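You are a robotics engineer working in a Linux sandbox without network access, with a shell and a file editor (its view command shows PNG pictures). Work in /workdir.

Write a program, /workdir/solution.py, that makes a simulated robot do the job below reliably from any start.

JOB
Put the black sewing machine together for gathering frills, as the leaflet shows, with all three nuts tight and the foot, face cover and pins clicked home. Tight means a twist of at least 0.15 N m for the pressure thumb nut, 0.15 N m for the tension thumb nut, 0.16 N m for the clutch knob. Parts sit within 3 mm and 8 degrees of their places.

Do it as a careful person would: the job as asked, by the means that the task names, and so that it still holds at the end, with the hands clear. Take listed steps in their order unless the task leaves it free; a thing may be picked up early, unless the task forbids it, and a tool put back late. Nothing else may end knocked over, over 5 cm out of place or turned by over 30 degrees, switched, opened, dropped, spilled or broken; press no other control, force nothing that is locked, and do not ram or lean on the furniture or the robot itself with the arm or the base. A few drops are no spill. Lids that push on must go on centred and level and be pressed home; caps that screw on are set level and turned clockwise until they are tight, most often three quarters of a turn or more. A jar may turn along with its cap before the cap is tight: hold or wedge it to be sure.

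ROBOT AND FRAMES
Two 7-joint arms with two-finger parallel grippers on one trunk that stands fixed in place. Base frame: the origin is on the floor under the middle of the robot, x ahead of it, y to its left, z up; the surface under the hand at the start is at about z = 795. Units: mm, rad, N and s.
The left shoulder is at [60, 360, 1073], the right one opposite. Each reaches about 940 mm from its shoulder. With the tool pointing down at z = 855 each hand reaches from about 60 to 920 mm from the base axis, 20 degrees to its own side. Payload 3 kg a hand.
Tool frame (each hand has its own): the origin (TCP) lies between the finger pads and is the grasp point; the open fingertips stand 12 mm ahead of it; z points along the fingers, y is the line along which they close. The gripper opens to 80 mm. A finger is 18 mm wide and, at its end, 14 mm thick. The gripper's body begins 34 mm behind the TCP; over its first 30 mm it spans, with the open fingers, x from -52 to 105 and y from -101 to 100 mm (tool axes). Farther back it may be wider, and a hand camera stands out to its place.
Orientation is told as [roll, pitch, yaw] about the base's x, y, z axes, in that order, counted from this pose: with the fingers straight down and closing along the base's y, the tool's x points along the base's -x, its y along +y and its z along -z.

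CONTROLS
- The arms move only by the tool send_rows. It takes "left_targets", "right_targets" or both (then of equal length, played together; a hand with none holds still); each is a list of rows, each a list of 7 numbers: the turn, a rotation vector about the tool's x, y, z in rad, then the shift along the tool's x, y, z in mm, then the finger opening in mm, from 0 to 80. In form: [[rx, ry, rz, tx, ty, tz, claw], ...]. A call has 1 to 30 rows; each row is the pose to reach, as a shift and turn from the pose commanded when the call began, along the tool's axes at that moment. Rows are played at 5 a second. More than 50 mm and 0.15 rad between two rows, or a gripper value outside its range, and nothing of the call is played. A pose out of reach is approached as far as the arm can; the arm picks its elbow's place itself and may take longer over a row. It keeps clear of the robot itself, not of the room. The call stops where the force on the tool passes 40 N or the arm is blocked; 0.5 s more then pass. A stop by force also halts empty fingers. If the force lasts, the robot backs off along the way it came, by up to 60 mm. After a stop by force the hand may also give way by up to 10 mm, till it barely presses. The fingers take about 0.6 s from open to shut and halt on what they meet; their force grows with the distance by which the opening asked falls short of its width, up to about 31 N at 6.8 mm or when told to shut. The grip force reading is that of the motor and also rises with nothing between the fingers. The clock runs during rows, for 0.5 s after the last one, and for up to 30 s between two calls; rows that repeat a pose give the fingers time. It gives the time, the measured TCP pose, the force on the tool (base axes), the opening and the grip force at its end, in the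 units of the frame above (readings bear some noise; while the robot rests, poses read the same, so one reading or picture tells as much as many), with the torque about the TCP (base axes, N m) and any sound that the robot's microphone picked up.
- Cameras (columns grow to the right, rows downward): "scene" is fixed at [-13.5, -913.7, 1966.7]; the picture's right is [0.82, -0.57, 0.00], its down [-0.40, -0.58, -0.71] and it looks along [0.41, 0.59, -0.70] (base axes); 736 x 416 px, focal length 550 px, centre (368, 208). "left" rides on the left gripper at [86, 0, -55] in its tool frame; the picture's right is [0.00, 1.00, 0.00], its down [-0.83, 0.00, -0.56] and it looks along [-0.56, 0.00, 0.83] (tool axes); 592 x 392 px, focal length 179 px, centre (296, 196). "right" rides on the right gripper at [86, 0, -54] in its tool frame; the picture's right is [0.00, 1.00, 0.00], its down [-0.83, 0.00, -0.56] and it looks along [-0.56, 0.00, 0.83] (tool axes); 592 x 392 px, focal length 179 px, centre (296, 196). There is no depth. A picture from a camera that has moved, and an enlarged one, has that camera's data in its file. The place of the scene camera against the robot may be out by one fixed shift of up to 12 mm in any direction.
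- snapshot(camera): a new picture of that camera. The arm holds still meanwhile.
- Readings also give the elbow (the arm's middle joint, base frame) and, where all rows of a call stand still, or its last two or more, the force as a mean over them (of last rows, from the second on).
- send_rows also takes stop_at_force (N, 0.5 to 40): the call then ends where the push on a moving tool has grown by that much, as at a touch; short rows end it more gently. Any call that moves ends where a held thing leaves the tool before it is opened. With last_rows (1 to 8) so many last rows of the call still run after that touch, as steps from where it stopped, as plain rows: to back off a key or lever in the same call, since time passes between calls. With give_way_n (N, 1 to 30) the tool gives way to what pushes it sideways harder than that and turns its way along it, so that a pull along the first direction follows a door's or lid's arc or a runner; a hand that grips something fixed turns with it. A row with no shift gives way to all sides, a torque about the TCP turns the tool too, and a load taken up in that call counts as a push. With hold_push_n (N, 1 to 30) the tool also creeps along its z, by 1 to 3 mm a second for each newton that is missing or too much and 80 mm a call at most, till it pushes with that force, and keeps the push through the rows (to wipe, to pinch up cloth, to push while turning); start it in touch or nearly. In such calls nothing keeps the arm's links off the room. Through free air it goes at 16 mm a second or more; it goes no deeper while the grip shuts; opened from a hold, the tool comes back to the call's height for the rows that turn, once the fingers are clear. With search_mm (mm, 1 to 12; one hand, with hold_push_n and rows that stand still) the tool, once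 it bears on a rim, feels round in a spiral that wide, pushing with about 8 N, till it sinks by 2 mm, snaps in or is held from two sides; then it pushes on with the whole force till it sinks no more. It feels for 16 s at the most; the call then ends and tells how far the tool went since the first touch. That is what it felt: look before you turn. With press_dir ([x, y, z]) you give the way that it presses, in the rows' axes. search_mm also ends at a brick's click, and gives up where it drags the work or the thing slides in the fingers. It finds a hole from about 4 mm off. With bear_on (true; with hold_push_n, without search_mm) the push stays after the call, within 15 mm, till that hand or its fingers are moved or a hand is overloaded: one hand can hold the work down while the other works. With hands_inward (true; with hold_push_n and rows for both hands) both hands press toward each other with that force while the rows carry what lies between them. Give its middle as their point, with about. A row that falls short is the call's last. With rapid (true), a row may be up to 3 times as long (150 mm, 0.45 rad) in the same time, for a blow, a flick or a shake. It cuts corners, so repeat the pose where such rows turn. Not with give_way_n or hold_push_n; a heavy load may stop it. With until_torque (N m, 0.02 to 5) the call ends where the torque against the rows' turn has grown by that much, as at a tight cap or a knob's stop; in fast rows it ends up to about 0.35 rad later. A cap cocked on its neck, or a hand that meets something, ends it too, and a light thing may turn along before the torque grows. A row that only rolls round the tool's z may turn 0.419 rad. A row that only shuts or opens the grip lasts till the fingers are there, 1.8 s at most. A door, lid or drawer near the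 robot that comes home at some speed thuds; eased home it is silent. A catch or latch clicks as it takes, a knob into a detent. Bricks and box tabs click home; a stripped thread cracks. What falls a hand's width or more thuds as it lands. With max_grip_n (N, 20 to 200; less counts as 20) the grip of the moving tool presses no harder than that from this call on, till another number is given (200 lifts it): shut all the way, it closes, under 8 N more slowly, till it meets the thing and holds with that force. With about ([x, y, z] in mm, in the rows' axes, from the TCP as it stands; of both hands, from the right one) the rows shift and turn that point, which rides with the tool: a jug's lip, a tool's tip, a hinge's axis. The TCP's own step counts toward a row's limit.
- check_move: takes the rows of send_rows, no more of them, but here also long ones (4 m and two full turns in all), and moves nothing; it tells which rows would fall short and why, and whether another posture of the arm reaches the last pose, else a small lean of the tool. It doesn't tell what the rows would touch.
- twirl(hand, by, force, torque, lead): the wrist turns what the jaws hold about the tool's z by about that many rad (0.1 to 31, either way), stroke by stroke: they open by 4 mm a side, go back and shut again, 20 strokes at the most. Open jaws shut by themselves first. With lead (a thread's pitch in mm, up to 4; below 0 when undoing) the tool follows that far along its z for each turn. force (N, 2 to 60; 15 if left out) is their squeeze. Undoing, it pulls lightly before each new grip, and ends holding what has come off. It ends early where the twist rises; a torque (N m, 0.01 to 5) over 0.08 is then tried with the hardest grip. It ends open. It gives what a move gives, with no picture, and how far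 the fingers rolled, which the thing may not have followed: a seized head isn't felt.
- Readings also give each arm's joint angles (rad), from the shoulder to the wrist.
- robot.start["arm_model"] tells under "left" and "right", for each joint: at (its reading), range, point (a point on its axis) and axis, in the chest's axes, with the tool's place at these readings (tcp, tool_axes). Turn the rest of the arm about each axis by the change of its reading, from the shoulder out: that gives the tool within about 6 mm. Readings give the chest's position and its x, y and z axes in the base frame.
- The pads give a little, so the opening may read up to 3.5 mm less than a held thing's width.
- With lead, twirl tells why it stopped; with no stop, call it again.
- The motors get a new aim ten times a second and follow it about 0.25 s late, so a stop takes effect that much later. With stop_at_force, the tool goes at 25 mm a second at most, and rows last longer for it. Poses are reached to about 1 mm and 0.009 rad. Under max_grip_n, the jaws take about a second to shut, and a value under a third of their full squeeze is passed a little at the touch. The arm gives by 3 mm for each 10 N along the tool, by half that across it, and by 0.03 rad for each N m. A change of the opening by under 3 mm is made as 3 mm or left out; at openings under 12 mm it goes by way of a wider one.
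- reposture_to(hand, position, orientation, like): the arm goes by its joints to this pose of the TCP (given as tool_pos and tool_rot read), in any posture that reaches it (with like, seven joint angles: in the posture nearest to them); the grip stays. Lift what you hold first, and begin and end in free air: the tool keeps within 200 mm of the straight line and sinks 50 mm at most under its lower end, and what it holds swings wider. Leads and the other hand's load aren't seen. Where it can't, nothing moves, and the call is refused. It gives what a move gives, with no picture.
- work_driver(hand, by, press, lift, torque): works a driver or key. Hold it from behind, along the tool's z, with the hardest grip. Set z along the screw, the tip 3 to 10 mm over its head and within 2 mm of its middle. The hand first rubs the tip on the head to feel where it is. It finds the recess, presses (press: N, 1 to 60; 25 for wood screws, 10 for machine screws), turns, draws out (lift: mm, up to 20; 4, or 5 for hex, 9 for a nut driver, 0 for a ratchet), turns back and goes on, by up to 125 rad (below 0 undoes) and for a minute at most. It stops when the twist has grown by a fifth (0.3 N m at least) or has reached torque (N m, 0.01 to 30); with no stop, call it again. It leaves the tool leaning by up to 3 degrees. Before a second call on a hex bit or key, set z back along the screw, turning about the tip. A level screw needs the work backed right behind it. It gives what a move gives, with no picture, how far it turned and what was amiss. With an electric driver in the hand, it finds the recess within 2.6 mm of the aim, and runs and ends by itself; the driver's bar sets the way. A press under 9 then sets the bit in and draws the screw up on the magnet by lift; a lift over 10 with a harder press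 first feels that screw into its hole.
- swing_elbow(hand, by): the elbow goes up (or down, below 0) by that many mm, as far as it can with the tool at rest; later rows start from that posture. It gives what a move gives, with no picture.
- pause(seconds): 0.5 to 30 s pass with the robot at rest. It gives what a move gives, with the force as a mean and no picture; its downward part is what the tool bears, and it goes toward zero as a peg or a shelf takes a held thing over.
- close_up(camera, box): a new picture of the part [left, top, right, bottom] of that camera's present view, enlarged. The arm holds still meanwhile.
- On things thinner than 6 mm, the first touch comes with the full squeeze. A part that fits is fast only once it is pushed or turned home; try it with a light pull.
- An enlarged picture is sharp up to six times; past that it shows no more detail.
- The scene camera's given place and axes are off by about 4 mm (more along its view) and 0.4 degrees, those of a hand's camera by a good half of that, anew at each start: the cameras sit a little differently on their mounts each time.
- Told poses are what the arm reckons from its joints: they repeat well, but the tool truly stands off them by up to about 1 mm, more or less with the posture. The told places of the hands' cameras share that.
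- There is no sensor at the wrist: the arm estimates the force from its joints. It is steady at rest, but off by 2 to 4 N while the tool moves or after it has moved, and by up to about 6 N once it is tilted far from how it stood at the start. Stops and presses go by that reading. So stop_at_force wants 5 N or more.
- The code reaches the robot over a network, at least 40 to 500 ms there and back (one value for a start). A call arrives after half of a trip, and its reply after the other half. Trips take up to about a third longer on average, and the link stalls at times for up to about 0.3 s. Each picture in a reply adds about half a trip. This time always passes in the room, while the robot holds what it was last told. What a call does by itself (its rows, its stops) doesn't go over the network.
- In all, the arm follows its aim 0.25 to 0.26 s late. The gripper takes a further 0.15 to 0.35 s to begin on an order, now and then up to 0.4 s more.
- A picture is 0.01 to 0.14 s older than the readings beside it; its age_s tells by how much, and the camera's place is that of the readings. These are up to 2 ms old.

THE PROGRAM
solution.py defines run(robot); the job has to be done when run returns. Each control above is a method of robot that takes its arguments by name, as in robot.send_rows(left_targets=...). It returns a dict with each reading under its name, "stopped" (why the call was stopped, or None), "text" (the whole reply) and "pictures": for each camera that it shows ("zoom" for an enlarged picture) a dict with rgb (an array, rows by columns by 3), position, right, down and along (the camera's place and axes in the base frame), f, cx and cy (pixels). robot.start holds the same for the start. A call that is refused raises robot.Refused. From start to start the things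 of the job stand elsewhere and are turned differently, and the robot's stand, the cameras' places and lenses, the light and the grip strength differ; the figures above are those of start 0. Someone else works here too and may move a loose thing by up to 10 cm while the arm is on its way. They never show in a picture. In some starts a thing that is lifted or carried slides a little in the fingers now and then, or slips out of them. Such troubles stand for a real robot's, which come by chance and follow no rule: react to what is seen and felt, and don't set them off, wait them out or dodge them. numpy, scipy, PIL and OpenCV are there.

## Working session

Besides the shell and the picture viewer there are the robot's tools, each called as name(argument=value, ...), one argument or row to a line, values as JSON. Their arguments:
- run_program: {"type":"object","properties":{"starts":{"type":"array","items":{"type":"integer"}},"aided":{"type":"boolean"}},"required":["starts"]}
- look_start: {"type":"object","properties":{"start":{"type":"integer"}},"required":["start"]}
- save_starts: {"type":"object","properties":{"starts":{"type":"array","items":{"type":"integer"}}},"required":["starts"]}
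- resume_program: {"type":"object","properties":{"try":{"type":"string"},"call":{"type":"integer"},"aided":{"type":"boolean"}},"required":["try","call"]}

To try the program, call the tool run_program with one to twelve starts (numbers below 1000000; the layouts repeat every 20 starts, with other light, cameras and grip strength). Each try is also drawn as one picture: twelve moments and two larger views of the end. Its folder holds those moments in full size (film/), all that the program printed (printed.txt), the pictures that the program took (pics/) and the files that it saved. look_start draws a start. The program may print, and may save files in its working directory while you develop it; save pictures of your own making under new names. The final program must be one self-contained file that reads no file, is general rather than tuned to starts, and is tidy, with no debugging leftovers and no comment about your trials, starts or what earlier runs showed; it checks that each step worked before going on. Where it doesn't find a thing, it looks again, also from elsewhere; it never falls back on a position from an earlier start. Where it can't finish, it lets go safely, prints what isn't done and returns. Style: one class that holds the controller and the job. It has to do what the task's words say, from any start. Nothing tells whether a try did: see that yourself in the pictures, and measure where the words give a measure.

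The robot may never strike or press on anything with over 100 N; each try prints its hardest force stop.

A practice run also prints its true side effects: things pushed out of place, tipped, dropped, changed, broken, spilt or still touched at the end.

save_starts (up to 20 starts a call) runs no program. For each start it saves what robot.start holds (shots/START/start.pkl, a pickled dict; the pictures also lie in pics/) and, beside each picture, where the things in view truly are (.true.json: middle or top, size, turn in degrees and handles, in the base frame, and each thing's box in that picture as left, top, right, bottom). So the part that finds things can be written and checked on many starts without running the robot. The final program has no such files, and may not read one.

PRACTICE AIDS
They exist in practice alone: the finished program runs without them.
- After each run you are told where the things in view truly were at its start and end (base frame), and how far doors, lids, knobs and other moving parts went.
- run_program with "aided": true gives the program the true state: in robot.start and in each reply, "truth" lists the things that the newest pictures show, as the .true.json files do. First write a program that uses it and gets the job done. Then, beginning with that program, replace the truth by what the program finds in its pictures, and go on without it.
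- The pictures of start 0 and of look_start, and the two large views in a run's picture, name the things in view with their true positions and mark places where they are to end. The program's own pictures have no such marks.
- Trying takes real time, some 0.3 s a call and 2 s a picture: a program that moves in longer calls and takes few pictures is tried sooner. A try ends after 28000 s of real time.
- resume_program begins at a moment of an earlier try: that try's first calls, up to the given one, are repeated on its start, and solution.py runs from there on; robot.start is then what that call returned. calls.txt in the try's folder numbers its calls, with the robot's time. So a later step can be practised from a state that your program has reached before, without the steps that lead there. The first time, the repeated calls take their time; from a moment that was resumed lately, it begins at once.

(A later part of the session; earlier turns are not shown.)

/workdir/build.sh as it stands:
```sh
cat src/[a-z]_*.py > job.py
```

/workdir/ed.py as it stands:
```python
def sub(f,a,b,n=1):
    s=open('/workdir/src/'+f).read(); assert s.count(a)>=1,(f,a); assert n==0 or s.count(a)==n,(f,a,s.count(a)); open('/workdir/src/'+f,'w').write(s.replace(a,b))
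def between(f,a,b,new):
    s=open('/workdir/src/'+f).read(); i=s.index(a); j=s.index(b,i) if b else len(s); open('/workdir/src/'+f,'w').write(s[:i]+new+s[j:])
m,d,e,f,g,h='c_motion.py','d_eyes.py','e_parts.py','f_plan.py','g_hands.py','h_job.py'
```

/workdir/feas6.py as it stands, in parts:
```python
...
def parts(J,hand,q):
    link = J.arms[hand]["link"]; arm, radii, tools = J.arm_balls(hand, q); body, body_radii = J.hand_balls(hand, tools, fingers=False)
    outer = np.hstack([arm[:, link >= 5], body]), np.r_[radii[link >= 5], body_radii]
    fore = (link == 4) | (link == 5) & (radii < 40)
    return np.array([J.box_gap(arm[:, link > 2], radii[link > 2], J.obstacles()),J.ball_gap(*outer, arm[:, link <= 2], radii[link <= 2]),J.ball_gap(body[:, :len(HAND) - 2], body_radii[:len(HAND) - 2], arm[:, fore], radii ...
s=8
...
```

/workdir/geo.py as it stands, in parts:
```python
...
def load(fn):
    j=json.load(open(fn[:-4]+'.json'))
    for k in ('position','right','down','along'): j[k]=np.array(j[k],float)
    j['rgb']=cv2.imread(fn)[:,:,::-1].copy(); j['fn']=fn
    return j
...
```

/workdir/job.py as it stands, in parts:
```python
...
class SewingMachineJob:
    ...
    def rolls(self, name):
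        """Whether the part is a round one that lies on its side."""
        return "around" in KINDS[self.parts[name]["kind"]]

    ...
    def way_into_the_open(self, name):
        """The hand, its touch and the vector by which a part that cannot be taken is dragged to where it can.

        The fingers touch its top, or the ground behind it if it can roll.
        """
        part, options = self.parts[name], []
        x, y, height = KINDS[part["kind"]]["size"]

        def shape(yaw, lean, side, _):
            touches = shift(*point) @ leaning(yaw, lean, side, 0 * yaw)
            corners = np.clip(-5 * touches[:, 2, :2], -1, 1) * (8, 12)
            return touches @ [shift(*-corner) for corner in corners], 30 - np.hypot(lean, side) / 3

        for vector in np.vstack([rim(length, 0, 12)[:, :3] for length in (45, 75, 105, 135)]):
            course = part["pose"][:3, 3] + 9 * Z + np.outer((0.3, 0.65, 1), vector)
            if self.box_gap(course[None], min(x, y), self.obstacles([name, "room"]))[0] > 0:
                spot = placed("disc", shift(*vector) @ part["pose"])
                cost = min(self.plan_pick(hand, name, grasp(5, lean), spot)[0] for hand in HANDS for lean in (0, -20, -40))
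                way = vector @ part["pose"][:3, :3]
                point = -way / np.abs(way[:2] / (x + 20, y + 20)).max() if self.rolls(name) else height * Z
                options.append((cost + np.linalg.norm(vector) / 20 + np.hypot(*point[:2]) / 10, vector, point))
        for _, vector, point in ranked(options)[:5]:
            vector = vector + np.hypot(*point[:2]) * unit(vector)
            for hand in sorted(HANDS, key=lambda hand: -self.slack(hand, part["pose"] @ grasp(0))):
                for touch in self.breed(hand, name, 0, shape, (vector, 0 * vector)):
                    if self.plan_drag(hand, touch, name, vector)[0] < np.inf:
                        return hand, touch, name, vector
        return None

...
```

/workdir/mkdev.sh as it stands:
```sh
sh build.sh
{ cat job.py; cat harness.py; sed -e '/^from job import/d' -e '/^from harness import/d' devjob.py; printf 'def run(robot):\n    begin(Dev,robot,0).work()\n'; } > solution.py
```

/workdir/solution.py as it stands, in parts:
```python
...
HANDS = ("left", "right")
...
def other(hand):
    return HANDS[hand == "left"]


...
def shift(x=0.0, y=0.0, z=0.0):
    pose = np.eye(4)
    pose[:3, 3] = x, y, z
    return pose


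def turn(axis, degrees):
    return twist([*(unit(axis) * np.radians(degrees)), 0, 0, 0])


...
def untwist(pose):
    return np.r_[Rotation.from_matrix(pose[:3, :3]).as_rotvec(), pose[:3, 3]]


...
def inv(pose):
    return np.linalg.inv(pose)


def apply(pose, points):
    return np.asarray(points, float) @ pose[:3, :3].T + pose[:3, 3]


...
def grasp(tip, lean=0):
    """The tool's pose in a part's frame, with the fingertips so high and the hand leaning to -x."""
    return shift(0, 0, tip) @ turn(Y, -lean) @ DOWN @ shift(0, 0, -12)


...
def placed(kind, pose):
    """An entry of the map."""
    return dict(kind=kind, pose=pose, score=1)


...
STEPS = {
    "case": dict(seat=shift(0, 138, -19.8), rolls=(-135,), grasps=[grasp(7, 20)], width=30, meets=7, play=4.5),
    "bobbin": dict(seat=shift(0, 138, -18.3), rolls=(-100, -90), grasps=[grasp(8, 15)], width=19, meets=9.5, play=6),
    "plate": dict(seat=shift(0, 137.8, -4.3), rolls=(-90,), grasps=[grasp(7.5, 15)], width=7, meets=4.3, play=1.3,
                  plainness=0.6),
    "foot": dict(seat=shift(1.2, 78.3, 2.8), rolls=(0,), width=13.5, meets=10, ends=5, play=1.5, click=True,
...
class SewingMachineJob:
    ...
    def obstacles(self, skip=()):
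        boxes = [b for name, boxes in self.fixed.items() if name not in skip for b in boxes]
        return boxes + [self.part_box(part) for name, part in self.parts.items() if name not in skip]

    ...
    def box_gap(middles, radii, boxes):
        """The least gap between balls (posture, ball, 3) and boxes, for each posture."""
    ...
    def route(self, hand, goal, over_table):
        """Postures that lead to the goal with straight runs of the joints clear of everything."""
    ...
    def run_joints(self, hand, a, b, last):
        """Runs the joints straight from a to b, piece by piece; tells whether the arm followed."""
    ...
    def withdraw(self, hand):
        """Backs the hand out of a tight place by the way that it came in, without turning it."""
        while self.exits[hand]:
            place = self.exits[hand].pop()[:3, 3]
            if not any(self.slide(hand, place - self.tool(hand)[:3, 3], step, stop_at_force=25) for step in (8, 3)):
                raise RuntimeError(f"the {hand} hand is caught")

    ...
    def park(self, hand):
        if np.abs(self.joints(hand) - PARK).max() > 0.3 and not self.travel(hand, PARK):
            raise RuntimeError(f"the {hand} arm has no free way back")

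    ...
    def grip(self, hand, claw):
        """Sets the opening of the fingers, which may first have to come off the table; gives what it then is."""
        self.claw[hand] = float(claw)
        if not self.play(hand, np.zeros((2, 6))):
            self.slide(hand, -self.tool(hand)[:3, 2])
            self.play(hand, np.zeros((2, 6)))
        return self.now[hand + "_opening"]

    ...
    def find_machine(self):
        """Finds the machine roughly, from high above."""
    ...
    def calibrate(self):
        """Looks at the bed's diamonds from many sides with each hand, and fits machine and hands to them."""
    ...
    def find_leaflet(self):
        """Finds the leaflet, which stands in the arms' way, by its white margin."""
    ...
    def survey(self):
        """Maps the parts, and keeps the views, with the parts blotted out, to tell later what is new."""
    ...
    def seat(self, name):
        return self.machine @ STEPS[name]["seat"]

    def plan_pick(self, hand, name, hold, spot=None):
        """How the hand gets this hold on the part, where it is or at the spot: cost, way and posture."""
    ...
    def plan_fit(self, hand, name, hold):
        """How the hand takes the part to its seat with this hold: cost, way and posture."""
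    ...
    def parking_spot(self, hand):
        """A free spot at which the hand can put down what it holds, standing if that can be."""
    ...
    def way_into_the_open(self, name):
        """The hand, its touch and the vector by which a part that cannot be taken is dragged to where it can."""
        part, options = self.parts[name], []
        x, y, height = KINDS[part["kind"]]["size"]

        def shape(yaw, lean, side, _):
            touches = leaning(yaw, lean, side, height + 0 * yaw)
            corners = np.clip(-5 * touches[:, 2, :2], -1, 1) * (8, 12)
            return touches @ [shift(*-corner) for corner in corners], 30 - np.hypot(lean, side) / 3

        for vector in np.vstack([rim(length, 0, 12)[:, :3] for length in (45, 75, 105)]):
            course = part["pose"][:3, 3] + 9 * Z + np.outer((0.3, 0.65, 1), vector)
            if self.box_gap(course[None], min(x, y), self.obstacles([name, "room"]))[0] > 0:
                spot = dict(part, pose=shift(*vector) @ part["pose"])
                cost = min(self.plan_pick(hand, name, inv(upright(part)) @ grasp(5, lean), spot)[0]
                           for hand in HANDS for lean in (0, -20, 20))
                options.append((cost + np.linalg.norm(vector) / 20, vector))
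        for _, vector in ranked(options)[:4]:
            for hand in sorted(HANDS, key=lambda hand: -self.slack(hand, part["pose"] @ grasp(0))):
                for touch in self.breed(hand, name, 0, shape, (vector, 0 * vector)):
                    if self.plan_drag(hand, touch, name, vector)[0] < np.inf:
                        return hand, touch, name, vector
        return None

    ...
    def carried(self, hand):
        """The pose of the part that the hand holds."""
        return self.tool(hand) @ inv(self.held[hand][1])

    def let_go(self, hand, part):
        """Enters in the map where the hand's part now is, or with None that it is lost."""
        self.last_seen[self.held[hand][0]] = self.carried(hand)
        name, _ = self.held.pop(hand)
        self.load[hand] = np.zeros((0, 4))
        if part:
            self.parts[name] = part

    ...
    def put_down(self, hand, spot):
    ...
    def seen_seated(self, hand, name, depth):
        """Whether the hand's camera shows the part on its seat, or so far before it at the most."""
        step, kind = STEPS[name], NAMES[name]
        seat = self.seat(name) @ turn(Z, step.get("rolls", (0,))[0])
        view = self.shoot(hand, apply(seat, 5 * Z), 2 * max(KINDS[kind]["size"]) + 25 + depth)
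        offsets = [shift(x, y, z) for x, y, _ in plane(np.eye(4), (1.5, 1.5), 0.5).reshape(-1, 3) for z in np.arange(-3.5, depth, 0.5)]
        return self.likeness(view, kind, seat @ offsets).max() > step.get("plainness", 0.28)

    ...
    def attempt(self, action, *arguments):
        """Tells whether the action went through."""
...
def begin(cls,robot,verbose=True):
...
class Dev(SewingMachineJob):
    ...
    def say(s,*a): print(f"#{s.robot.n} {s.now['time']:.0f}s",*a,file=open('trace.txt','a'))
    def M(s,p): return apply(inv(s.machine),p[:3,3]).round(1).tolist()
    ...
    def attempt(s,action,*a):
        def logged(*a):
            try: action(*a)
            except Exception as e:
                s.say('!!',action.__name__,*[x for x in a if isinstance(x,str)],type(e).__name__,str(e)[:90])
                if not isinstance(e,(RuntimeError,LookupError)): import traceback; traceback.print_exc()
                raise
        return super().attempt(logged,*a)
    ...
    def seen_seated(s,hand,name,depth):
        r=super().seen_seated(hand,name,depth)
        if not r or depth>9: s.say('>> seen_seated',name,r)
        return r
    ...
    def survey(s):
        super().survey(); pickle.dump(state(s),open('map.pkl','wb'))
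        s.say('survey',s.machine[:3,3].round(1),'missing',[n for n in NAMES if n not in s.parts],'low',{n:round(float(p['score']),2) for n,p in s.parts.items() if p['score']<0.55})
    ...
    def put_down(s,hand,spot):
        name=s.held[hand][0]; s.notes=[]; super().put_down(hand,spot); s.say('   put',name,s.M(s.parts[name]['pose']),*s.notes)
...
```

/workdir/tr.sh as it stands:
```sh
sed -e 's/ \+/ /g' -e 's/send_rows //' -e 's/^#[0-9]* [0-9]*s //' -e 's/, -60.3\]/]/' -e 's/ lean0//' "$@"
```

```bash
cd /workdir && cat lg2.py; python lg2.py 028_start256 738 743 | cut -c1-260;  python lg2.py 028_start256 757 762 | cut -c1-260; python lg2.py 028_start256 947 952 | cut -c1-260
```

```text
from job import *
import pickle,sys,glob
d=glob.glob('runs/'+sys.argv[1])[0]; M=pickle.load(open(d+'/map.pkl','rb'))['machine']; a,b=int(sys.argv[2]),int(sys.argv[3]); f=open(d+'/log.pkl','rb')
while True:
    try: n,name,kw,r=pickle.load(f)
    except EOFError: break
    if a<=n<=b and name!='close_up':
        h=kw.get('hand') or ('left' if 'left_targets' in kw else 'right')
        print(n,r['time'],name[:5],h[0],len(kw.get(h+'_targets',[])),apply(inv(M),r[h+'_tool_pos']).round(1).tolist(),'F',r[h+'_ft_force'],'o',r[h+'_opening'],r[h+'_gripper_force'],(r['stopped'] or '').replace('the force on the tool ','')[:60],r.get('heard',''),*[f'{k[:6]}={v}' for k,v in kw.items() if k in('stop_at_force','hold_push_n','search_mm')])
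738 1759.9 send_ l 13 [230.2, 68.1, -28.1] F [2.9, -2.1, 0.0] o 0.0 24.1   stop_a=10
739 1761.0 send_ l 1 [230.1, 67.9, -28.4] F [2.5, -2.0, -0.3] o 0.0 24.0  
740 1764.9 send_ l 16 [230.0, 68.9, -34.8] F [2.5, -1.8, -0.3] o 0.0 24.5 stopped in row 15 (left hand): changed by as much as was ask  stop_a=6
741 1771.1 send_ l 27 [177.8, 158.6, -38.5] F [1.6, -7.2, 8.4] o 0.0 24.2   hold_p=5
742 1775.3 send_ l 11 [177.3, 161.8, 43.2] F [2.8, -2.1, 0.5] o 0.0 23.7   stop_a=25
743 1776.5 send_ l 2 [121.1, 154.0, 41.9] F [3.1, -0.8, 1.0] o 0.0 24.2  
757 1815.5 send_ l 12 [225.0, 70.2, -28.2] F [2.8, -1.8, 1.0] o 0.0 24.0   stop_a=10
758 1816.5 send_ l 1 [225.2, 69.5, -28.7] F [1.9, -1.6, 1.2] o 0.0 24.4  
759 1820.4 send_ l 16 [225.8, 69.4, -34.6] F [1.4, -0.7, 1.6] o 0.0 24.6 stopped in row 16 (left hand): changed by as much as was ask  stop_a=6
760 1826.6 send_ l 27 [173.5, 159.0, -40.4] F [6.1, -4.7, 5.4] o 0.0 24.3   hold_p=5
761 1830.9 send_ l 11 [171.4, 162.4, 41.9] F [2.4, -1.0, -1.0] o 0.0 24.9   stop_a=25
762 1832.1 send_ l 2 [140.4, 166.3, 40.2] F [2.2, -2.2, 0.4] o 0.0 23.9  
947 2387.6 send_ l 1 [200.3, 127.9, -30.8] F [2.6, -0.5, 1.1] o 0.0 24.3  
948 2391.4 send_ l 16 [200.9, 128.1, -37.1] F [3.3, -1.3, 1.4] o 0.0 24.8 stopped in row 15 (left hand): changed by as much as was ask  stop_a=6
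949 2394.6 send_ l 12 [200.4, 172.7, -42.7] F [-0.3, -3.9, 5.0] o 0.0 23.8   hold_p=5
950 2398.9 send_ l 11 [201.1, 174.3, 40.1] F [3.4, -0.9, -1.3] o 0.0 24.5   stop_a=25
951 2400.4 send_ l 3 [133.8, 211.0, 38.0] F [2.8, 0.3, 0.0] o 0.0 24.1  
```

```bash
cd /workdir && cat > p4.py <<'EOF'
from ed import *
sub(f,'''            if self.box_gap(course[None], min(x, y), self.obstacles([name, "room"]))[0] > 0:
                spot = placed("disc", shift(*vector) @ part["pose"])
                cost = min(self.plan_pick(hand, name, grasp(5, lean), spot)[0] for hand in HANDS for lean in (0, -20, -40))
                way = vector @ part["pose"][:3, :3]
                point = -way / np.abs(way[:2] / (x + 20, y + 20)).max() if self.rolls(name) else height * Z
''','''            way = vector @ part["pose"][:3, :3]
            point = -way / np.abs(way[:2] / (x + 20, y + 20)).max() if self.rolls(name) else height * Z
            balls = np.vstack([course, apply(part["pose"], point + 12 * Z)]), [min(x, y)] * 3 + [12]
            if self.box_gap(balls[0][None], balls[1], self.obstacles([name, "room"]))[0] > 0:
                spot = placed("disc", shift(*vector) @ part["pose"])
                cost = min(self.plan_pick(hand, name, grasp(5, lean), spot)[0] for hand in HANDS for lean in (0, -20, -40))
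''')
EOF
python p4.py && cat > t_plate.py <<'EOF'
class PT(Dev):
    def check_seat(s,hand,name):
        if name!='plate': return
        ok=s.seen_seated(hand,name,3.3); r=s.robot._r.snapshot(camera=hand)
        t=[x for x in r['truth'] if 'plate' in str(x.get('name','')).lower()]
        s.say('== PLATE',s.err,ok,t)
        s.done.remove(name); s.parts[name]=placed(name,s.true_seat@turn(Z,-90))
def run(robot):
    J=begin(PT,robot,0)
    J.find_machine(); J.calibrate(); J.find_leaflet(); J.survey()
    J.true_seat=J.seat('plate'); base=STEPS['plate']['seat']
    for name in ('case','bobbin'):
        for _ in range(5):
            if name not in J.done: J.attempt(J.advance,name)
    for J.err in ((0,-1.3),(0,1.3),(1.2,-1),(-1.2,-0.7),(0,0)):
        STEPS['plate']['seat']=shift(*J.err)@base
        J.attempt(J.advance,'plate')
    for h in HANDS: J.attempt(J.clear_hand,h)
EOF
sh mkdev.sh; cp solution.py solution_dev.py; cat t_plate.py >> solution.py; python -c "import json;print(json.load(open('shots/0/pics/000_scene.true.json')) if 0 else '')"; ls shots/0 shots/0/pics | head
```

```text
shots/0:
pics
start.pkl

shots/0/pics:
000_left.json
000_left.png
000_left.true.json
000_right.json
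000_right.png
```

run_program(
  starts=[256,252],
  aided=true,
)

```text
start 256: the program ran to its end; ended at 472 s after 257 calls; force stops 0; side effects: none; picture: runs/029_start256/film.png
truly, at the start (base frame, mm): bobbin case middle [554.0, 428.0, 745.0], turned 84.0 degrees; wound bobbin middle [456.0, 427.0, 746.0], turned 99.0 degrees; bobbin cover plate middle [475.0, 292.0, 747.0], turned -93.0 degrees; long spring middle [475.0, 26.0, 749.0], turned -54.0 degrees; tension disc middle [719.0, 473.0, 758.0], turned -115.0 degrees; tension disc middle [696.0, 423.0, 758.0], turned -115.0 degrees; short spring middle [424.0, 228.0, 746.0], turned 151.0 degrees; spoked hand wheel middle [523.0, -390.0, 754.0], turned -41.0 degrees; clutch washer middle [673.0, 373.0, 758.0], turned -115.0 degrees; spool felt middle [773.0, 449.0, 758.0], turned -115.0 degrees; cotton reel middle [681.0, -293.0, 761.0], turned -170.0 degrees; spool felt middle [750.0, 399.0, 758.0], turned -115.0 degrees; cotton reel middle [494.0, -166.0, 761.0], turned 152.0 degrees; gathering foot middle [495.0, 168.0, 756.0], turned -75.0 degrees; face cover middle [571.0, 539.0, 751.0], turned 102.0 degrees; pressure thumb nut middle [550.0, 346.0, 748.0], turned 117.0 degrees
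truly, at the end (base frame, mm): bobbin cover plate middle [641.0, 208.0, 803.0], turned -90.0 degrees; long spring middle [475.0, 26.0, 749.0], turned -54.0 degrees; tension disc middle [696.0, 423.0, 758.0], turned -115.0 degrees; short spring middle [424.0, 228.0, 746.0], turned 151.0 degrees; spoked hand wheel middle [523.0, -390.0, 754.0], turned -41.0 degrees; clutch washer middle [673.0, 373.0, 758.0], turned -115.0 degrees; cotton reel middle [681.0, -293.0, 761.0], turned -170.0 degrees; cotton reel middle [494.0, -166.0, 761.0], turned 152.0 degrees; gathering foot middle [495.0, 168.0, 756.0], turned -75.0 degrees; face cover middle [571.0, 539.0, 751.0], turned 102.0 degrees; pressure thumb nut middle [550.0, 346.0, 748.0], turned 117.0 degrees; tension thumb nut middle [452.0, 114.0, 746.0], turned -155.0 degrees; clutch knob middle [647.0, -195.0, 749.0], turned 172.0 degrees

start 252: the program ran to its end; ended at 430 s after 264 calls; force stops 0; side effects: none; picture: runs/029_start252/film.png
truly, at the start (base frame, mm): bobbin case middle [363.0, 361.0, 745.0], turned -100.0 degrees; wound bobbin middle [459.0, 365.0, 746.0], turned -156.0 degrees; bobbin cover plate middle [247.0, 242.0, 747.0], turned -84.0 degrees; long spring middle [595.0, -68.0, 749.0], turned -14.0 degrees; tension disc middle [554.0, 251.0, 758.0], turned -68.0 degrees; tension disc middle [575.0, 200.0, 758.0], turned -68.0 degrees; short spring middle [461.0, -277.0, 746.0], turned 126.0 degrees; spoked hand wheel middle [278.0, -383.0, 754.0], turned 57.0 degrees; clutch washer middle [595.0, 148.0, 758.0], turned -68.0 degrees; spool felt middle [610.0, 273.0, 758.0], turned -68.0 degrees; cotton reel middle [403.0, -256.0, 761.0], turned -91.0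 degrees; spool felt middle [630.0, 222.0, 758.0], turned -68.0 degrees; cotton reel middle [430.0, -463.0, 761.0], turned 115.0 degrees; gathering foot middle [250.0, 42.0, 756.0], turned -112.0 degrees; face cover middle [362.0, 224.0, 751.0], turned 9.0 degrees; pressure thumb nut middle [414.0, -304.0, 748.0], turned -114.0 degrees
truly, at the end (base frame, mm): bobbin cover plate middle [440.0, 109.0, 803.0], turned 90.0 degrees; long spring middle [595.0, -68.0, 749.0], turned -14.0 degrees; tension disc middle [575.0, 200.0, 758.0], turned -68.0 degrees; short spring middle [461.0, -277.0, 746.0], turned 126.0 degrees; spoked hand wheel middle [278.0, -383.0, 754.0], turned 57.0 degrees; clutch washer middle [595.0, 148.0, 758.0], turned -68.0 degrees; spool felt middle [610.0, 273.0, 758.0], turned -68.0 degrees; cotton reel middle [403.0, -256.0, 761.0], turned -91.0 degrees; spool felt middle [630.0, 222.0, 758.0], turned -68.0 degrees; cotton reel middle [430.0, -463.0, 761.0], turned 115.0 degrees; gathering foot middle [250.0, 42.0, 756.0], turned -112.0 degrees; face cover middle [362.0, 224.0, 751.0], turned 9.0 degrees; pressure thumb nut middle [414.0, -304.0, 748.0], turned -114.0 degrees; tension thumb nut middle [290.0, -155.0, 746.0], turned -164.0 degrees; clutch knob middle [533.0, -328.0, 749.0], turned -124.0 degrees
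```

```bash
cd /workdir; for r in 029_start256 029_start252; do sh tr.sh runs/$r/trace.txt | grep -i "plate\|survey" | cut -c1-330; done
```

```text
survey [639. 70.3 800.2] missing [] low {}
pick plate l lean15 [-165.5, 220.2] [0.79 0.9 17d] [0.77 0.3 49d] o 7.4
== PLATE (0, -1.3) True [{'name': 'bobbin cover plate', 'centre': [640.0, 210.0, 803.0], 'size': [67.0, 63.0, 14.0], 'yaw': -90.0, 'tilt': 0, 'foot_top_z': [796.0, 810.0]}]
fit plate l stop(0.6 -0.8 1.3|-0 1 1) S3(1.4 2.3 0.7|-1 0 -1) stop(1.2 2.3 0.6|-1 -0 -0) P(1.1 2.2 -0.1|-4 -2 6) free(-0.6 -0.8 27.3|1 0 -1)
pick plate l lean15 [0.0, 138.3, -4.3] [0.89 0.6 37d] [0.78 0.2 49d] o 7.4
== PLATE (0, 1.3) True [{'name': 'bobbin cover plate', 'centre': [639.0, 209.0, 803.0], 'size': [67.0, 63.0, 14.0], 'yaw': -90.0, 'tilt': 0, 'foot_top_z': [796.0, 810.0]}]
fit plate l stop(0.3 -0.3 4.2|1 1 2) S3(0.1 -2.5 0.2|0 -1 -0) free(0.1 -2.5 0.0|-2 -0 6) P(1.2 -2.7 0.0|2 -1 7) free(-0.6 -1.0 27.6|0 -0 -1)
pick plate l lean15 [0.0, 138.3, -4.3] [0.83 0.3 37d] [0.80 0.8 49d] o 7.4
== PLATE (1.2, -1) True [{'name': 'bobbin cover plate', 'centre': [640.0, 209.0, 803.0], 'size': [67.0, 63.0, 14.0], 'yaw': -90.0, 'tilt': 0, 'foot_top_z': [796.0, 810.0]}]
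fit plate l stop(0.8 0.1 4.2|1 0 -1) S3(-1.2 1.0 1.6|1 1 0) stop(-1.2 0.7 1.2|1 -0 1) P(0.0 0.7 0.8|2 -2 7) free(-0.2 -0.6 27.8|0 1 -1)
pick plate l lean15 [0.0, 138.3, -4.3] [0.82 0.6 37d] [0.80 0.8 49d] o 7.4
== PLATE (-1.2, -0.7) True [{'name': 'bobbin cover plate', 'centre': [641.0, 209.0, 803.0], 'size': [67.0, 63.0, 14.0], 'yaw': -90.0, 'tilt': 0, 'foot_top_z': [796.0, 810.0]}]
fit plate l stop(0.9 -0.4 3.9|1 1 -1) S3(2.5 1.2 0.9|0 0 1) stop(2.4 1.2 0.8|0 -0 1) P(2.5 1.0 0.8|-3 -2 5) free(0.6 -0.9 27.2|1 1 -2)
pick plate l lean15 [0.0, 138.3, -4.3] [0.87 0.9 37d] [0.83 0.7 48d] o 7.4
== PLATE (0, 0) True [{'name': 'bobbin cover plate', 'centre': [641.0, 208.0, 803.0], 'size': [67.0, 63.0, 14.0], 'yaw': -90.0, 'tilt': 0, 'foot_top_z': [796.0, 810.0]}]
fit plate l stop(0.8 0.3 -0.1|0 0 1) P(0.9 -0.7 -0.0|0 -1 6) free(0.4 -0.1 28.4|2 0 -2)
survey [439.7 -28.8 800.8] missing [] low {}
pick plate r lean15 [-193.7, 270.7] [0.77 2.5 17d] [0.55 0.8 50d] o 7.5
== PLATE (0, -1.3) True [{'name': 'bobbin cover plate', 'centre': [441.0, 109.0, 803.0], 'size': [67.0, 63.0, 14.0], 'yaw': 90.0, 'tilt': 0, 'foot_top_z': [796.0, 810.0]}]
fit plate r stop(0.7 1.4 3.3|1 -1 2) S3(-1.0 3.4 -1.1|-1 -2 3) free(-0.8 3.4 -1.1|-3 -5 8) P(-0.2 3.4 -1.0|-1 -4 6) free(-0.5 1.2 25.7|1 0 -1)
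pick plate l lean15 [0.0, 138.3, -4.3] [0.78 0.6 38d] [0.76 0.5 50d] o 7.5
== PLATE (0, 1.3) True [{'name': 'bobbin cover plate', 'centre': [440.0, 109.0, 803.0], 'size': [67.0, 63.0, 14.0], 'yaw': 90.0, 'tilt': 0, 'foot_top_z': [796.0, 810.0]}]
fit plate l stop(1.2 -0.6 4.1|1 1 2) S3(0.3 -1.7 -0.3|2 1 -1) free(0.3 -1.7 -0.5|0 2 5) P(0.7 -2.3 -0.7|2 -1 6) free(0.4 -1.6 27.5|1 1 -3)
pick plate l lean15 [0.0, 138.3, -4.3] [0.87 0.3 38d] [0.81 0.4 50d] o 7.5
== PLATE (1.2, -1) True [{'name': 'bobbin cover plate', 'centre': [441.0, 109.0, 803.0], 'size': [67.0, 63.0, 14.0], 'yaw': 90.0, 'tilt': 0, 'foot_top_z': [796.0, 810.0]}]
fit plate l stop(0.1 -0.6 2.6|0 2 -1) S3(0.2 2.3 1.1|1 0 -2) stop(0.2 2.3 1.0|1 -0 -1) P(0.2 1.2 0.3|-4 -2 9) free(-0.2 -0.7 28.3|-0 2 -0)
pick plate l lean15 [0.0, 138.3, -4.3] [0.81 0.6 38d] [0.81 0.7 50d] o 7.5
== PLATE (-1.2, -0.7) True [{'name': 'bobbin cover plate', 'centre': [439.0, 109.0, 803.0], 'size': [67.0, 63.0, 14.0], 'yaw': 90.0, 'tilt': 0, 'foot_top_z': [796.0, 810.0]}]
fit plate l stop(1.0 -0.4 4.1|1 0 0) S3(1.5 1.4 0.3|2 2 -1) free(1.6 1.3 -0.1|-0 3 7) P(2.8 0.5 -0.5|3 0 8) free(0.4 -0.7 27.1|-1 2 -1)
pick plate l lean15 [0.0, 138.3, -4.3] [0.88 0.2 38d] [0.82 0.2 50d] o 7.5
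== PLATE (0, 0) True [{'name': 'bobbin cover plate', 'centre': [440.0, 109.0, 803.0], 'size': [67.0, 63.0, 14.0], 'yaw': 90.0, 'tilt': 0, 'foot_top_z': [796.0, 810.0]}]
fit plate l stop(0.1 -1.1 3.9|2 1 0) S3(0.5 0.5 0.1|1 0 0) stop(0.6 0.6 -0.3|1 1 0) P(1.4 0.1 -0.5|-0 -1 7) free(0.2 -0.6 28.0|1 2 -3)
```

```bash
cd /workdir && cat > drop2.py <<'EOF'
class Drop(Dev):
    armed=False
    def approach(s,hand,name,hold):
        if s.armed:
            _,way,q=s.plan_fit(hand,name,hold); s.withdraw(hand); s.park(other(hand))
            path=s.route(hand,q,True) or s.route(hand,q,False)
            L=np.r_[0,np.cumsum([np.abs(b-a).max() for a,b in zip(path,path[1:])])]; u=s.rng.uniform(0.25,1.0)*L[-1]
            for k,(a,b) in enumerate(zip(path,path[1:])):
                if L[k]<u: s.run_joints(hand,a,a+(b-a)*min(1,(u-L[k])/(L[k+1]-L[k])),True)
            P=s.carried(hand); s.armed=False; s.let_go(hand,None); s.grip(hand,s.pinch[hand]+12); s.robot.pause(seconds=1)
            s.say('== dropped',name,s.M(P)); raise RuntimeError('dropped')
        return super().approach(hand,name,hold) if name[:3]=='pin' else None
    def fit(s,hand,way):
        name=s.held[hand][0]
        if name[:3]=='pin': super().fit(hand,way)
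        s.ok=True
        if hand in s.held: s.put_down(hand,s.parking_spot(hand))
    def resume(s,name): del s.last_seen[name]; s.say('>> would resume'); s.ok=True; s.done.append(name)
    def inspect(s,name):
        s.notes=[]
        try: super().inspect(name)
        finally: s.say('   inspect',name in s.parts and s.M(s.parts[name]['pose']),*s.notes)
    def plan_askew(s,name,takers):
        a=s.parts[name]['pose']; r=super().plan_askew(name,takers); s.say('   askew',bool(r),(untwist(inv(a)@s.parts[name]['pose'])*57.3)[2].round()); return r
def run(robot):
    J=begin(Drop,robot,0); J.rng=rng=np.random.default_rng(int(robot.start['right_tool_pos'][0]*10+robot.start['left_tool_pos'][1]*100))
    J.find_machine(); J.calibrate(); J.find_leaflet(); J.survey(); t0=time.time()
    names=['pin 1','pin 2']+list(rng.permutation(['long_spring','reel 1','pressure_nut','short_spring','tension_nut','knob','felt 1','cover','washer','bobbin','disc 1','case','plate']))
    for name in map(str,names):
        if time.time()-t0>1000: break
        J.doing=name; t1=time.time()
        try:
            J.ok=False; J.armed=True
            for _ in range(20):
                if not J.ok or J.held: J.attempt(J.advance,name)
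                if time.time()-t1>500: break
            J.say('== RESULT',name,J.ok,round(time.time()-t1))
            if not J.ok and name not in J.done: J.done.append(name)
        except LookupError as e:
            J.say('== RESULT',name,'LOST'); J.done.append(name)
    for h in HANDS: J.attempt(J.clear_hand,h)
EOF
sh mkdev.sh; cat drop2.py >> solution.py
```

```text
(no output)
```

run_program(
  starts=[256,252,243,247,231,241],
  aided=true,
)

```text
start 256: the program ran to its end; ended at 1440 s after 656 calls; force stops 0; side effects: none; picture: runs/030_start256/film.png
truly, at the start (base frame, mm): bobbin case middle [554.0, 428.0, 745.0], turned 84.0 degrees; wound bobbin middle [456.0, 427.0, 746.0], turned 99.0 degrees; bobbin cover plate middle [475.0, 292.0, 747.0], turned -93.0 degrees; long spring middle [475.0, 26.0, 749.0], turned -54.0 degrees; tension disc middle [719.0, 473.0, 758.0], turned -115.0 degrees; tension disc middle [696.0, 423.0, 758.0], turned -115.0 degrees; short spring middle [424.0, 228.0, 746.0], turned 151.0 degrees; spoked hand wheel middle [523.0, -390.0, 754.0], turned -41.0 degrees; clutch washer middle [673.0, 373.0, 758.0], turned -115.0 degrees; spool felt middle [773.0, 449.0, 758.0], turned -115.0 degrees; cotton reel middle [681.0, -293.0, 761.0], turned -170.0 degrees; spool felt middle [750.0, 399.0, 758.0], turned -115.0 degrees; cotton reel middle [494.0, -166.0, 761.0], turned 152.0 degrees; gathering foot middle [495.0, 168.0, 756.0], turned -75.0 degrees; face cover middle [571.0, 539.0, 751.0], turned 102.0 degrees; pressure thumb nut middle [550.0, 346.0, 748.0], turned 117.0 degrees
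truly, at the end (base frame, mm): bobbin case middle [554.0, 428.0, 745.0], turned 84.0 degrees; wound bobbin middle [456.0, 427.0, 746.0], turned 99.0 degrees; bobbin cover plate middle [475.0, 292.0, 747.0], turned -93.0 degrees; long spring middle [475.0, 26.0, 749.0], turned -54.0 degrees; tension disc middle [695.0, 424.0, 758.0], turned -115.0 degrees; short spring middle [424.0, 228.0, 746.0], turned 151.0 degrees; spoked hand wheel middle [523.0, -390.0, 754.0], turned -41.0 degrees; clutch washer middle [672.0, 374.0, 758.0], turned -115.0 degrees; spool felt middle [773.0, 449.0, 758.0], turned -115.0 degrees; cotton reel middle [681.0, -293.0, 761.0], turned -170.0 degrees; spool felt middle [750.0, 399.0, 758.0], turned -115.0 degrees; cotton reel middle [494.0, -166.0, 761.0], turned 152.0 degrees; gathering foot middle [495.0, 168.0, 756.0], turned -75.0 degrees; face cover middle [571.0, 539.0, 751.0], turned 102.0 degrees; pressure thumb nut middle [550.0, 346.0, 748.0], turned 117.0 degrees; tension thumb nut middle [452.0, 114.0, 746.0], turned -155.0 degrees
pin 1 - dropped
pin 1 - it slipped out of the fingers
pin 1 - no arm can take it to its seat
pin 1 - no arm can take it to its seat
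pin 2 - dropped
pin 2 - it is not where it was

start 252: the program ran to its end; ended at 870 s after 435 calls; force stops 0; side effects: none; picture: runs/030_start252/film.png
truly, at the start (base frame, mm): bobbin case middle [363.0, 361.0, 745.0], turned -100.0 degrees; wound bobbin middle [459.0, 365.0, 746.0], turned -156.0 degrees; bobbin cover plate middle [247.0, 242.0, 747.0], turned -84.0 degrees; long spring middle [595.0, -68.0, 749.0], turned -14.0 degrees; tension disc middle [554.0, 251.0, 758.0], turned -68.0 degrees; tension disc middle [575.0, 200.0, 758.0], turned -68.0 degrees; short spring middle [461.0, -277.0, 746.0], turned 126.0 degrees; spoked hand wheel middle [278.0, -383.0, 754.0], turned 57.0 degrees; clutch washer middle [595.0, 148.0, 758.0], turned -68.0 degrees; spool felt middle [610.0, 273.0, 758.0], turned -68.0 degrees; cotton reel middle [403.0, -256.0, 761.0], turned -91.0 degrees; spool felt middle [630.0, 222.0, 758.0], turned -68.0 degrees; cotton reel middle [430.0, -463.0, 761.0], turned 115.0 degrees; gathering foot middle [250.0, 42.0, 756.0], turned -112.0 degrees; face cover middle [362.0, 224.0, 751.0], turned 9.0 degrees; pressure thumb nut middle [414.0, -304.0, 748.0], turned -114.0 degrees
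truly, at the end (base frame, mm): bobbin case middle [363.0, 361.0, 745.0], turned -100.0 degrees; wound bobbin middle [459.0, 365.0, 746.0], turned -156.0 degrees; bobbin cover plate middle [247.0, 242.0, 747.0], turned -84.0 degrees; long spring middle [595.0, -68.0, 749.0], turned -14.0 degrees; tension disc middle [554.0, 251.0, 758.0], turned -69.0 degrees; tension disc middle [574.0, 200.0, 758.0], turned -69.0 degrees; short spring middle [461.0, -277.0, 746.0], turned 126.0 degrees; spoked hand wheel middle [278.0, -383.0, 754.0], turned 57.0 degrees; clutch washer middle [594.0, 148.0, 758.0], turned -69.0 degrees; spool felt middle [610.0, 273.0, 758.0], turned -69.0 degrees; cotton reel middle [403.0, -256.0, 761.0], turned -91.0 degrees; spool felt middle [630.0, 221.0, 758.0], turned -69.0 degrees; cotton reel middle [430.0, -463.0, 761.0], turned 115.0 degrees; gathering foot middle [250.0, 42.0, 756.0], turned -112.0 degrees; face cover middle [362.0, 224.0, 751.0], turned 9.0 degrees; pressure thumb nut middle [414.0, -304.0, 748.0], turned -114.0 degrees
pin 1 - dropped
pin 1 - no arm can take it to its seat
pin 1 - the left hand met something
pin 1 - no arm can take it to its seat
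pin 1 - the fingers did not get it
pin 1 - the left hand met something
pin 1 - no arm can take it to its seat

start 243: the program ran to its end; ended at 1157 s after 529 calls; force stops 2, the hardest at 40 N; side effects: none; picture: runs/030_start243/film.png
truly, at the start (base frame, mm): bobbin case middle [640.0, 398.0, 745.0], turned 59.0 degrees; wound bobbin middle [789.0, 7.0, 746.0], turned 90.0 degrees; bobbin cover plate middle [491.0, 225.0, 747.0], turned 97.0 degrees; long spring middle [446.0, -93.0, 749.0], turned -61.0 degrees; tension disc middle [758.0, 330.0, 758.0], turned -106.0 degrees; tension disc middle [743.0, 277.0, 758.0], turned -106.0 degrees; short spring middle [520.0, -325.0, 746.0], turned 92.0 degrees; spoked hand wheel middle [514.0, -523.0, 754.0], turned -104.0 degrees; clutch washer middle [727.0, 224.0, 758.0], turned -106.0 degrees; spool felt middle [816.0, 313.0, 758.0], turned -106.0 degrees; cotton reel middle [826.0, -105.0, 761.0], turned -154.0 degrees; spool felt middle [800.0, 260.0, 758.0], turned -106.0 degrees; cotton reel middle [666.0, -501.0, 761.0], turned -28.0 degrees; gathering foot middle [461.0, 41.0, 756.0], turned -118.0 degrees; face cover middle [562.0, 398.0, 751.0], turned 81.0 degrees; pressure thumb nut middle [463.0, 150.0, 748.0], turned 141.0 degrees
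truly, at the end (base frame, mm): bobbin case middle [640.0, 398.0, 745.0], turned 59.0 degrees; wound bobbin middle [789.0, 7.0, 746.0], turned 90.0 degrees; bobbin cover plate middle [491.0, 225.0, 747.0], turned 97.0 degrees; long spring middle [434.0, -92.0, 749.0], turned -33.0 degrees; tension disc middle [758.0, 330.0, 758.0], turned -107.0 degrees; tension disc middle [742.0, 277.0, 758.0], turned -107.0 degrees; short spring middle [520.0, -325.0, 746.0], turned 92.0 degrees; spoked hand wheel middle [514.0, -523.0, 754.0], turned -104.0 degrees; clutch washer middle [726.0, 225.0, 758.0], turned -107.0 degrees; spool felt middle [815.0, 313.0, 758.0], turned -107.0 degrees; cotton reel middle [826.0, -105.0, 761.0], turned -154.0 degrees; spool felt middle [799.0, 260.0, 758.0], turned -107.0 degrees; cotton reel middle [666.0, -501.0, 761.0], turned -28.0 degrees; gathering foot middle [461.0, 41.0, 756.0], turned -118.0 degrees; face cover middle [562.0, 398.0, 751.0], turned 81.0 degrees; pressure thumb nut middle [463.0, 150.0, 748.0], turned 141.0 degrees
pin 1 - dropped
pin 1 - the fingers did not get it
pin 1 - the right arm was stopped on its way
pin 1 - the fingers did not get it
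pin 1 - the right arm was stopped on its way
pin 2 - dropped
pin 2 - it is not where it was

start 247: the program ran to its end; ended at 917 s after 465 calls; force stops 0; side effects: none; picture: runs/030_start247/film.png
truly, at the start (base frame, mm): bobbin case middle [463.0, 203.0, 745.0], turned 49.0 degrees; wound bobbin middle [743.0, 189.0, 746.0], turned 135.0 degrees; bobbin cover plate middle [364.0, 153.0, 747.0], turned -109.0 degrees; long spring middle [381.0, -128.0, 749.0], turned 36.0 degrees; tension disc middle [570.0, 257.0, 758.0], turned -98.0 degrees; tension disc middle [562.0, 203.0, 758.0], turned -98.0 degrees; short spring middle [323.0, 20.0, 746.0], turned 164.0 degrees; spoked hand wheel middle [406.0, -522.0, 754.0], turned -173.0 degrees; clutch washer middle [554.0, 149.0, 758.0], turned -98.0 degrees; spool felt middle [629.0, 249.0, 758.0], turned -98.0 degrees; cotton reel middle [592.0, -392.0, 761.0], turned 32.0 degrees; spool felt middle [621.0, 195.0, 758.0], turned -98.0 degrees; cotton reel middle [769.0, -203.0, 761.0], turned 30.0 degrees; gathering foot middle [369.0, 72.0, 756.0], turned -76.0 degrees; face cover middle [473.0, 382.0, 751.0], turned -80.0 degrees; pressure thumb nut middle [395.0, -74.0, 748.0], turned -31.0 degrees
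truly, at the end (base frame, mm): bobbin case middle [463.0, 203.0, 745.0], turned 49.0 degrees; wound bobbin middle [743.0, 189.0, 746.0], turned 135.0 degrees; bobbin cover plate middle [364.0, 153.0, 747.0], turned -109.0 degrees; long spring middle [381.0, -128.0, 749.0], turned 36.0 degrees; tension disc middle [570.0, 258.0, 758.0], turned -98.0 degrees; tension disc middle [417.0, -61.0, 742.0], turned 30.0 degrees; short spring middle [323.0, 20.0, 746.0], turned 164.0 degrees; spoked hand wheel middle [406.0, -522.0, 754.0], turned -173.0 degrees; clutch washer middle [555.0, 149.0, 758.0], turned -98.0 degrees; spool felt middle [630.0, 249.0, 758.0], turned -98.0 degrees; cotton reel middle [592.0, -392.0, 761.0], turned 32.0 degrees; spool felt middle [622.0, 195.0, 758.0], turned -98.0 degrees; cotton reel middle [772.0, -203.0, 761.0], turned 30.0 degrees; gathering foot middle [369.0, 72.0, 756.0], turned -76.0 degrees; face cover middle [473.0, 382.0, 751.0], turned -80.0 degrees; pressure thumb nut middle [339.0, -216.0, 748.0], turned -1.0 degrees
pin 1 - dropped
pin 1 - it is not where it was
pin 2 - dropped
disc 1 - dropped
disc 1 - it has been moved
disc 1 - it is not quite where it seemed to be

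start 231: the program ran to its end; ended at 1502 s after 643 calls; force stops 4, the hardest at 40 N; side effects: sm pin0 on the floor; picture: runs/030_start231/film.png
truly, at the start (base frame, mm): bobbin case middle [331.0, 327.0, 745.0], turned 118.0 degrees; wound bobbin middle [484.0, 628.0, 746.0], turned 82.0 degrees; bobbin cover plate middle [383.0, 484.0, 747.0], turned -36.0 degrees; long spring middle [324.0, 26.0, 749.0], turned -17.0 degrees; tension disc middle [634.0, 638.0, 758.0], turned -96.0 degrees; tension disc middle [629.0, 583.0, 758.0], turned -96.0 degrees; short spring middle [465.0, 538.0, 746.0], turned -75.0 degrees; spoked hand wheel middle [473.0, -133.0, 754.0], turned -15.0 degrees; clutch washer middle [623.0, 528.0, 758.0], turned -96.0 degrees; spool felt middle [694.0, 632.0, 758.0], turned -96.0 degrees; cotton reel middle [605.0, -148.0, 761.0], turned 1.0 degrees; spool felt middle [689.0, 577.0, 758.0], turned -96.0 degrees; cotton reel middle [534.0, 9.0, 761.0], turned 108.0 degrees; gathering foot middle [389.0, 332.0, 756.0], turned -87.0 degrees; face cover middle [464.0, 712.0, 751.0], turned -6.0 degrees; pressure thumb nut middle [432.0, 621.0, 748.0], turned 163.0 degrees
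truly, at the end (base frame, mm): bobbin case middle [331.0, 327.0, 745.0], turned 118.0 degrees; wound bobbin middle [484.0, 628.0, 746.0], turned 82.0 degrees; bobbin cover plate middle [383.0, 484.0, 747.0], turned -36.0 degrees; long spring middle [324.0, 26.0, 749.0], turned -17.0 degrees; tension disc middle [634.0, 638.0, 758.0], turned -96.0 degrees; tension disc middle [629.0, 583.0, 758.0], turned -96.0 degrees; spoked hand wheel middle [473.0, -133.0, 754.0], turned -15.0 degrees; clutch washer middle [624.0, 528.0, 758.0], turned -96.0 degrees; spool felt middle [694.0, 632.0, 758.0], turned -96.0 degrees; cotton reel middle [605.0, -148.0, 761.0], turned 1.0 degrees; spool felt middle [689.0, 577.0, 758.0], turned -96.0 degrees; cotton reel middle [534.0, 9.0, 761.0], turned 108.0 degrees; gathering foot middle [389.0, 332.0, 756.0], turned -87.0 degrees; face cover middle [464.0, 712.0, 751.0], turned -6.0 degrees; pressure thumb nut middle [432.0, 621.0, 748.0], turned 163.0 degrees; tension thumb nut middle [309.0, -31.0, 746.0], turned 155.0 degrees
pin 1 - dropped
pin 1 - it is not where it was
pin 1 - it is not where it was
pin 1 - the fingers did not get it
pin 2 - dropped
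short_spring - dropped
short_spring - the fingers did not get it
short_spring - the left hand met something
short_spring - the left arm was stopped on its way
short_spring - the left arm was stopped on its way
short_spring - the left arm was stopped on its way
short_spring - no arm can take it to its seat
short_spring - the fingers did not get it
short_spring - the fingers did not get it

start 241: the program ran to its end; ended at 1006 s after 422 calls; force stops 0; side effects: none; picture: runs/030_start241/film.png
truly, at the start (base frame, mm): bobbin case middle [651.0, 410.0, 745.0], turned 163.0 degrees; wound bobbin middle [532.0, 616.0, 746.0], turned 83.0 degrees; bobbin cover plate middle [421.0, 395.0, 747.0], turned 164.0 degrees; long spring middle [350.0, 384.0, 749.0], turned -145.0 degrees; tension disc middle [520.0, 510.0, 758.0], turned -90.0 degrees; tension disc middle [520.0, 455.0, 758.0], turned -90.0 degrees; short spring middle [367.0, -128.0, 746.0], turned -159.0 degrees; spoked hand wheel middle [341.0, -241.0, 754.0], turned -98.0 degrees; clutch washer middle [520.0, 400.0, 758.0], turned -90.0 degrees; spool felt middle [580.0, 510.0, 758.0], turned -90.0 degrees; cotton reel middle [462.0, -141.0, 761.0], turned 115.0 degrees; spool felt middle [580.0, 455.0, 758.0], turned -90.0 degrees; cotton reel middle [468.0, -386.0, 761.0], turned 90.0 degrees; gathering foot middle [292.0, 235.0, 756.0], turned -109.0 degrees; face cover middle [354.0, 523.0, 751.0], turned 124.0 degrees; pressure thumb nut middle [340.0, 116.0, 748.0], turned 26.0 degrees
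truly, at the end (base frame, mm): bobbin case middle [651.0, 410.0, 745.0], turned 163.0 degrees; wound bobbin middle [690.0, -39.0, 746.0], turned -180.0 degrees; bobbin cover plate middle [421.0, 395.0, 747.0], turned 164.0 degrees; long spring middle [350.0, 384.0, 749.0], turned -145.0 degrees; tension disc middle [520.0, 510.0, 758.0], turned -90.0 degrees; tension disc middle [520.0, 455.0, 758.0], turned -90.0 degrees; short spring middle [367.0, -128.0, 746.0], turned -159.0 degrees; spoked hand wheel middle [341.0, -241.0, 754.0], turned -98.0 degrees; clutch washer middle [520.0, 400.0, 758.0], turned -90.0 degrees; spool felt middle [580.0, 510.0, 758.0], turned -90.0 degrees; cotton reel middle [691.0, 84.0, 761.0], turned -61.0 degrees; spool felt middle [580.0, 455.0, 758.0], turned -90.0 degrees; cotton reel middle [468.0, -386.0, 761.0], turned 90.0 degrees; gathering foot middle [292.0, 235.0, 756.0], turned -109.0 degrees; face cover middle [354.0, 523.0, 751.0], turned 124.0 degrees; pressure thumb nut middle [340.0, 116.0, 748.0], turned 26.0 degrees
pin 1 - dropped
pin 2 - dropped
pin 2 - no arm can take it to its seat
pin 2 - no arm can take it to its seat
pin 2 - no arm can take it to its seat
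pin 2 - no arm can take it to its seat
reel 1 - dropped
bobbin - dropped
```

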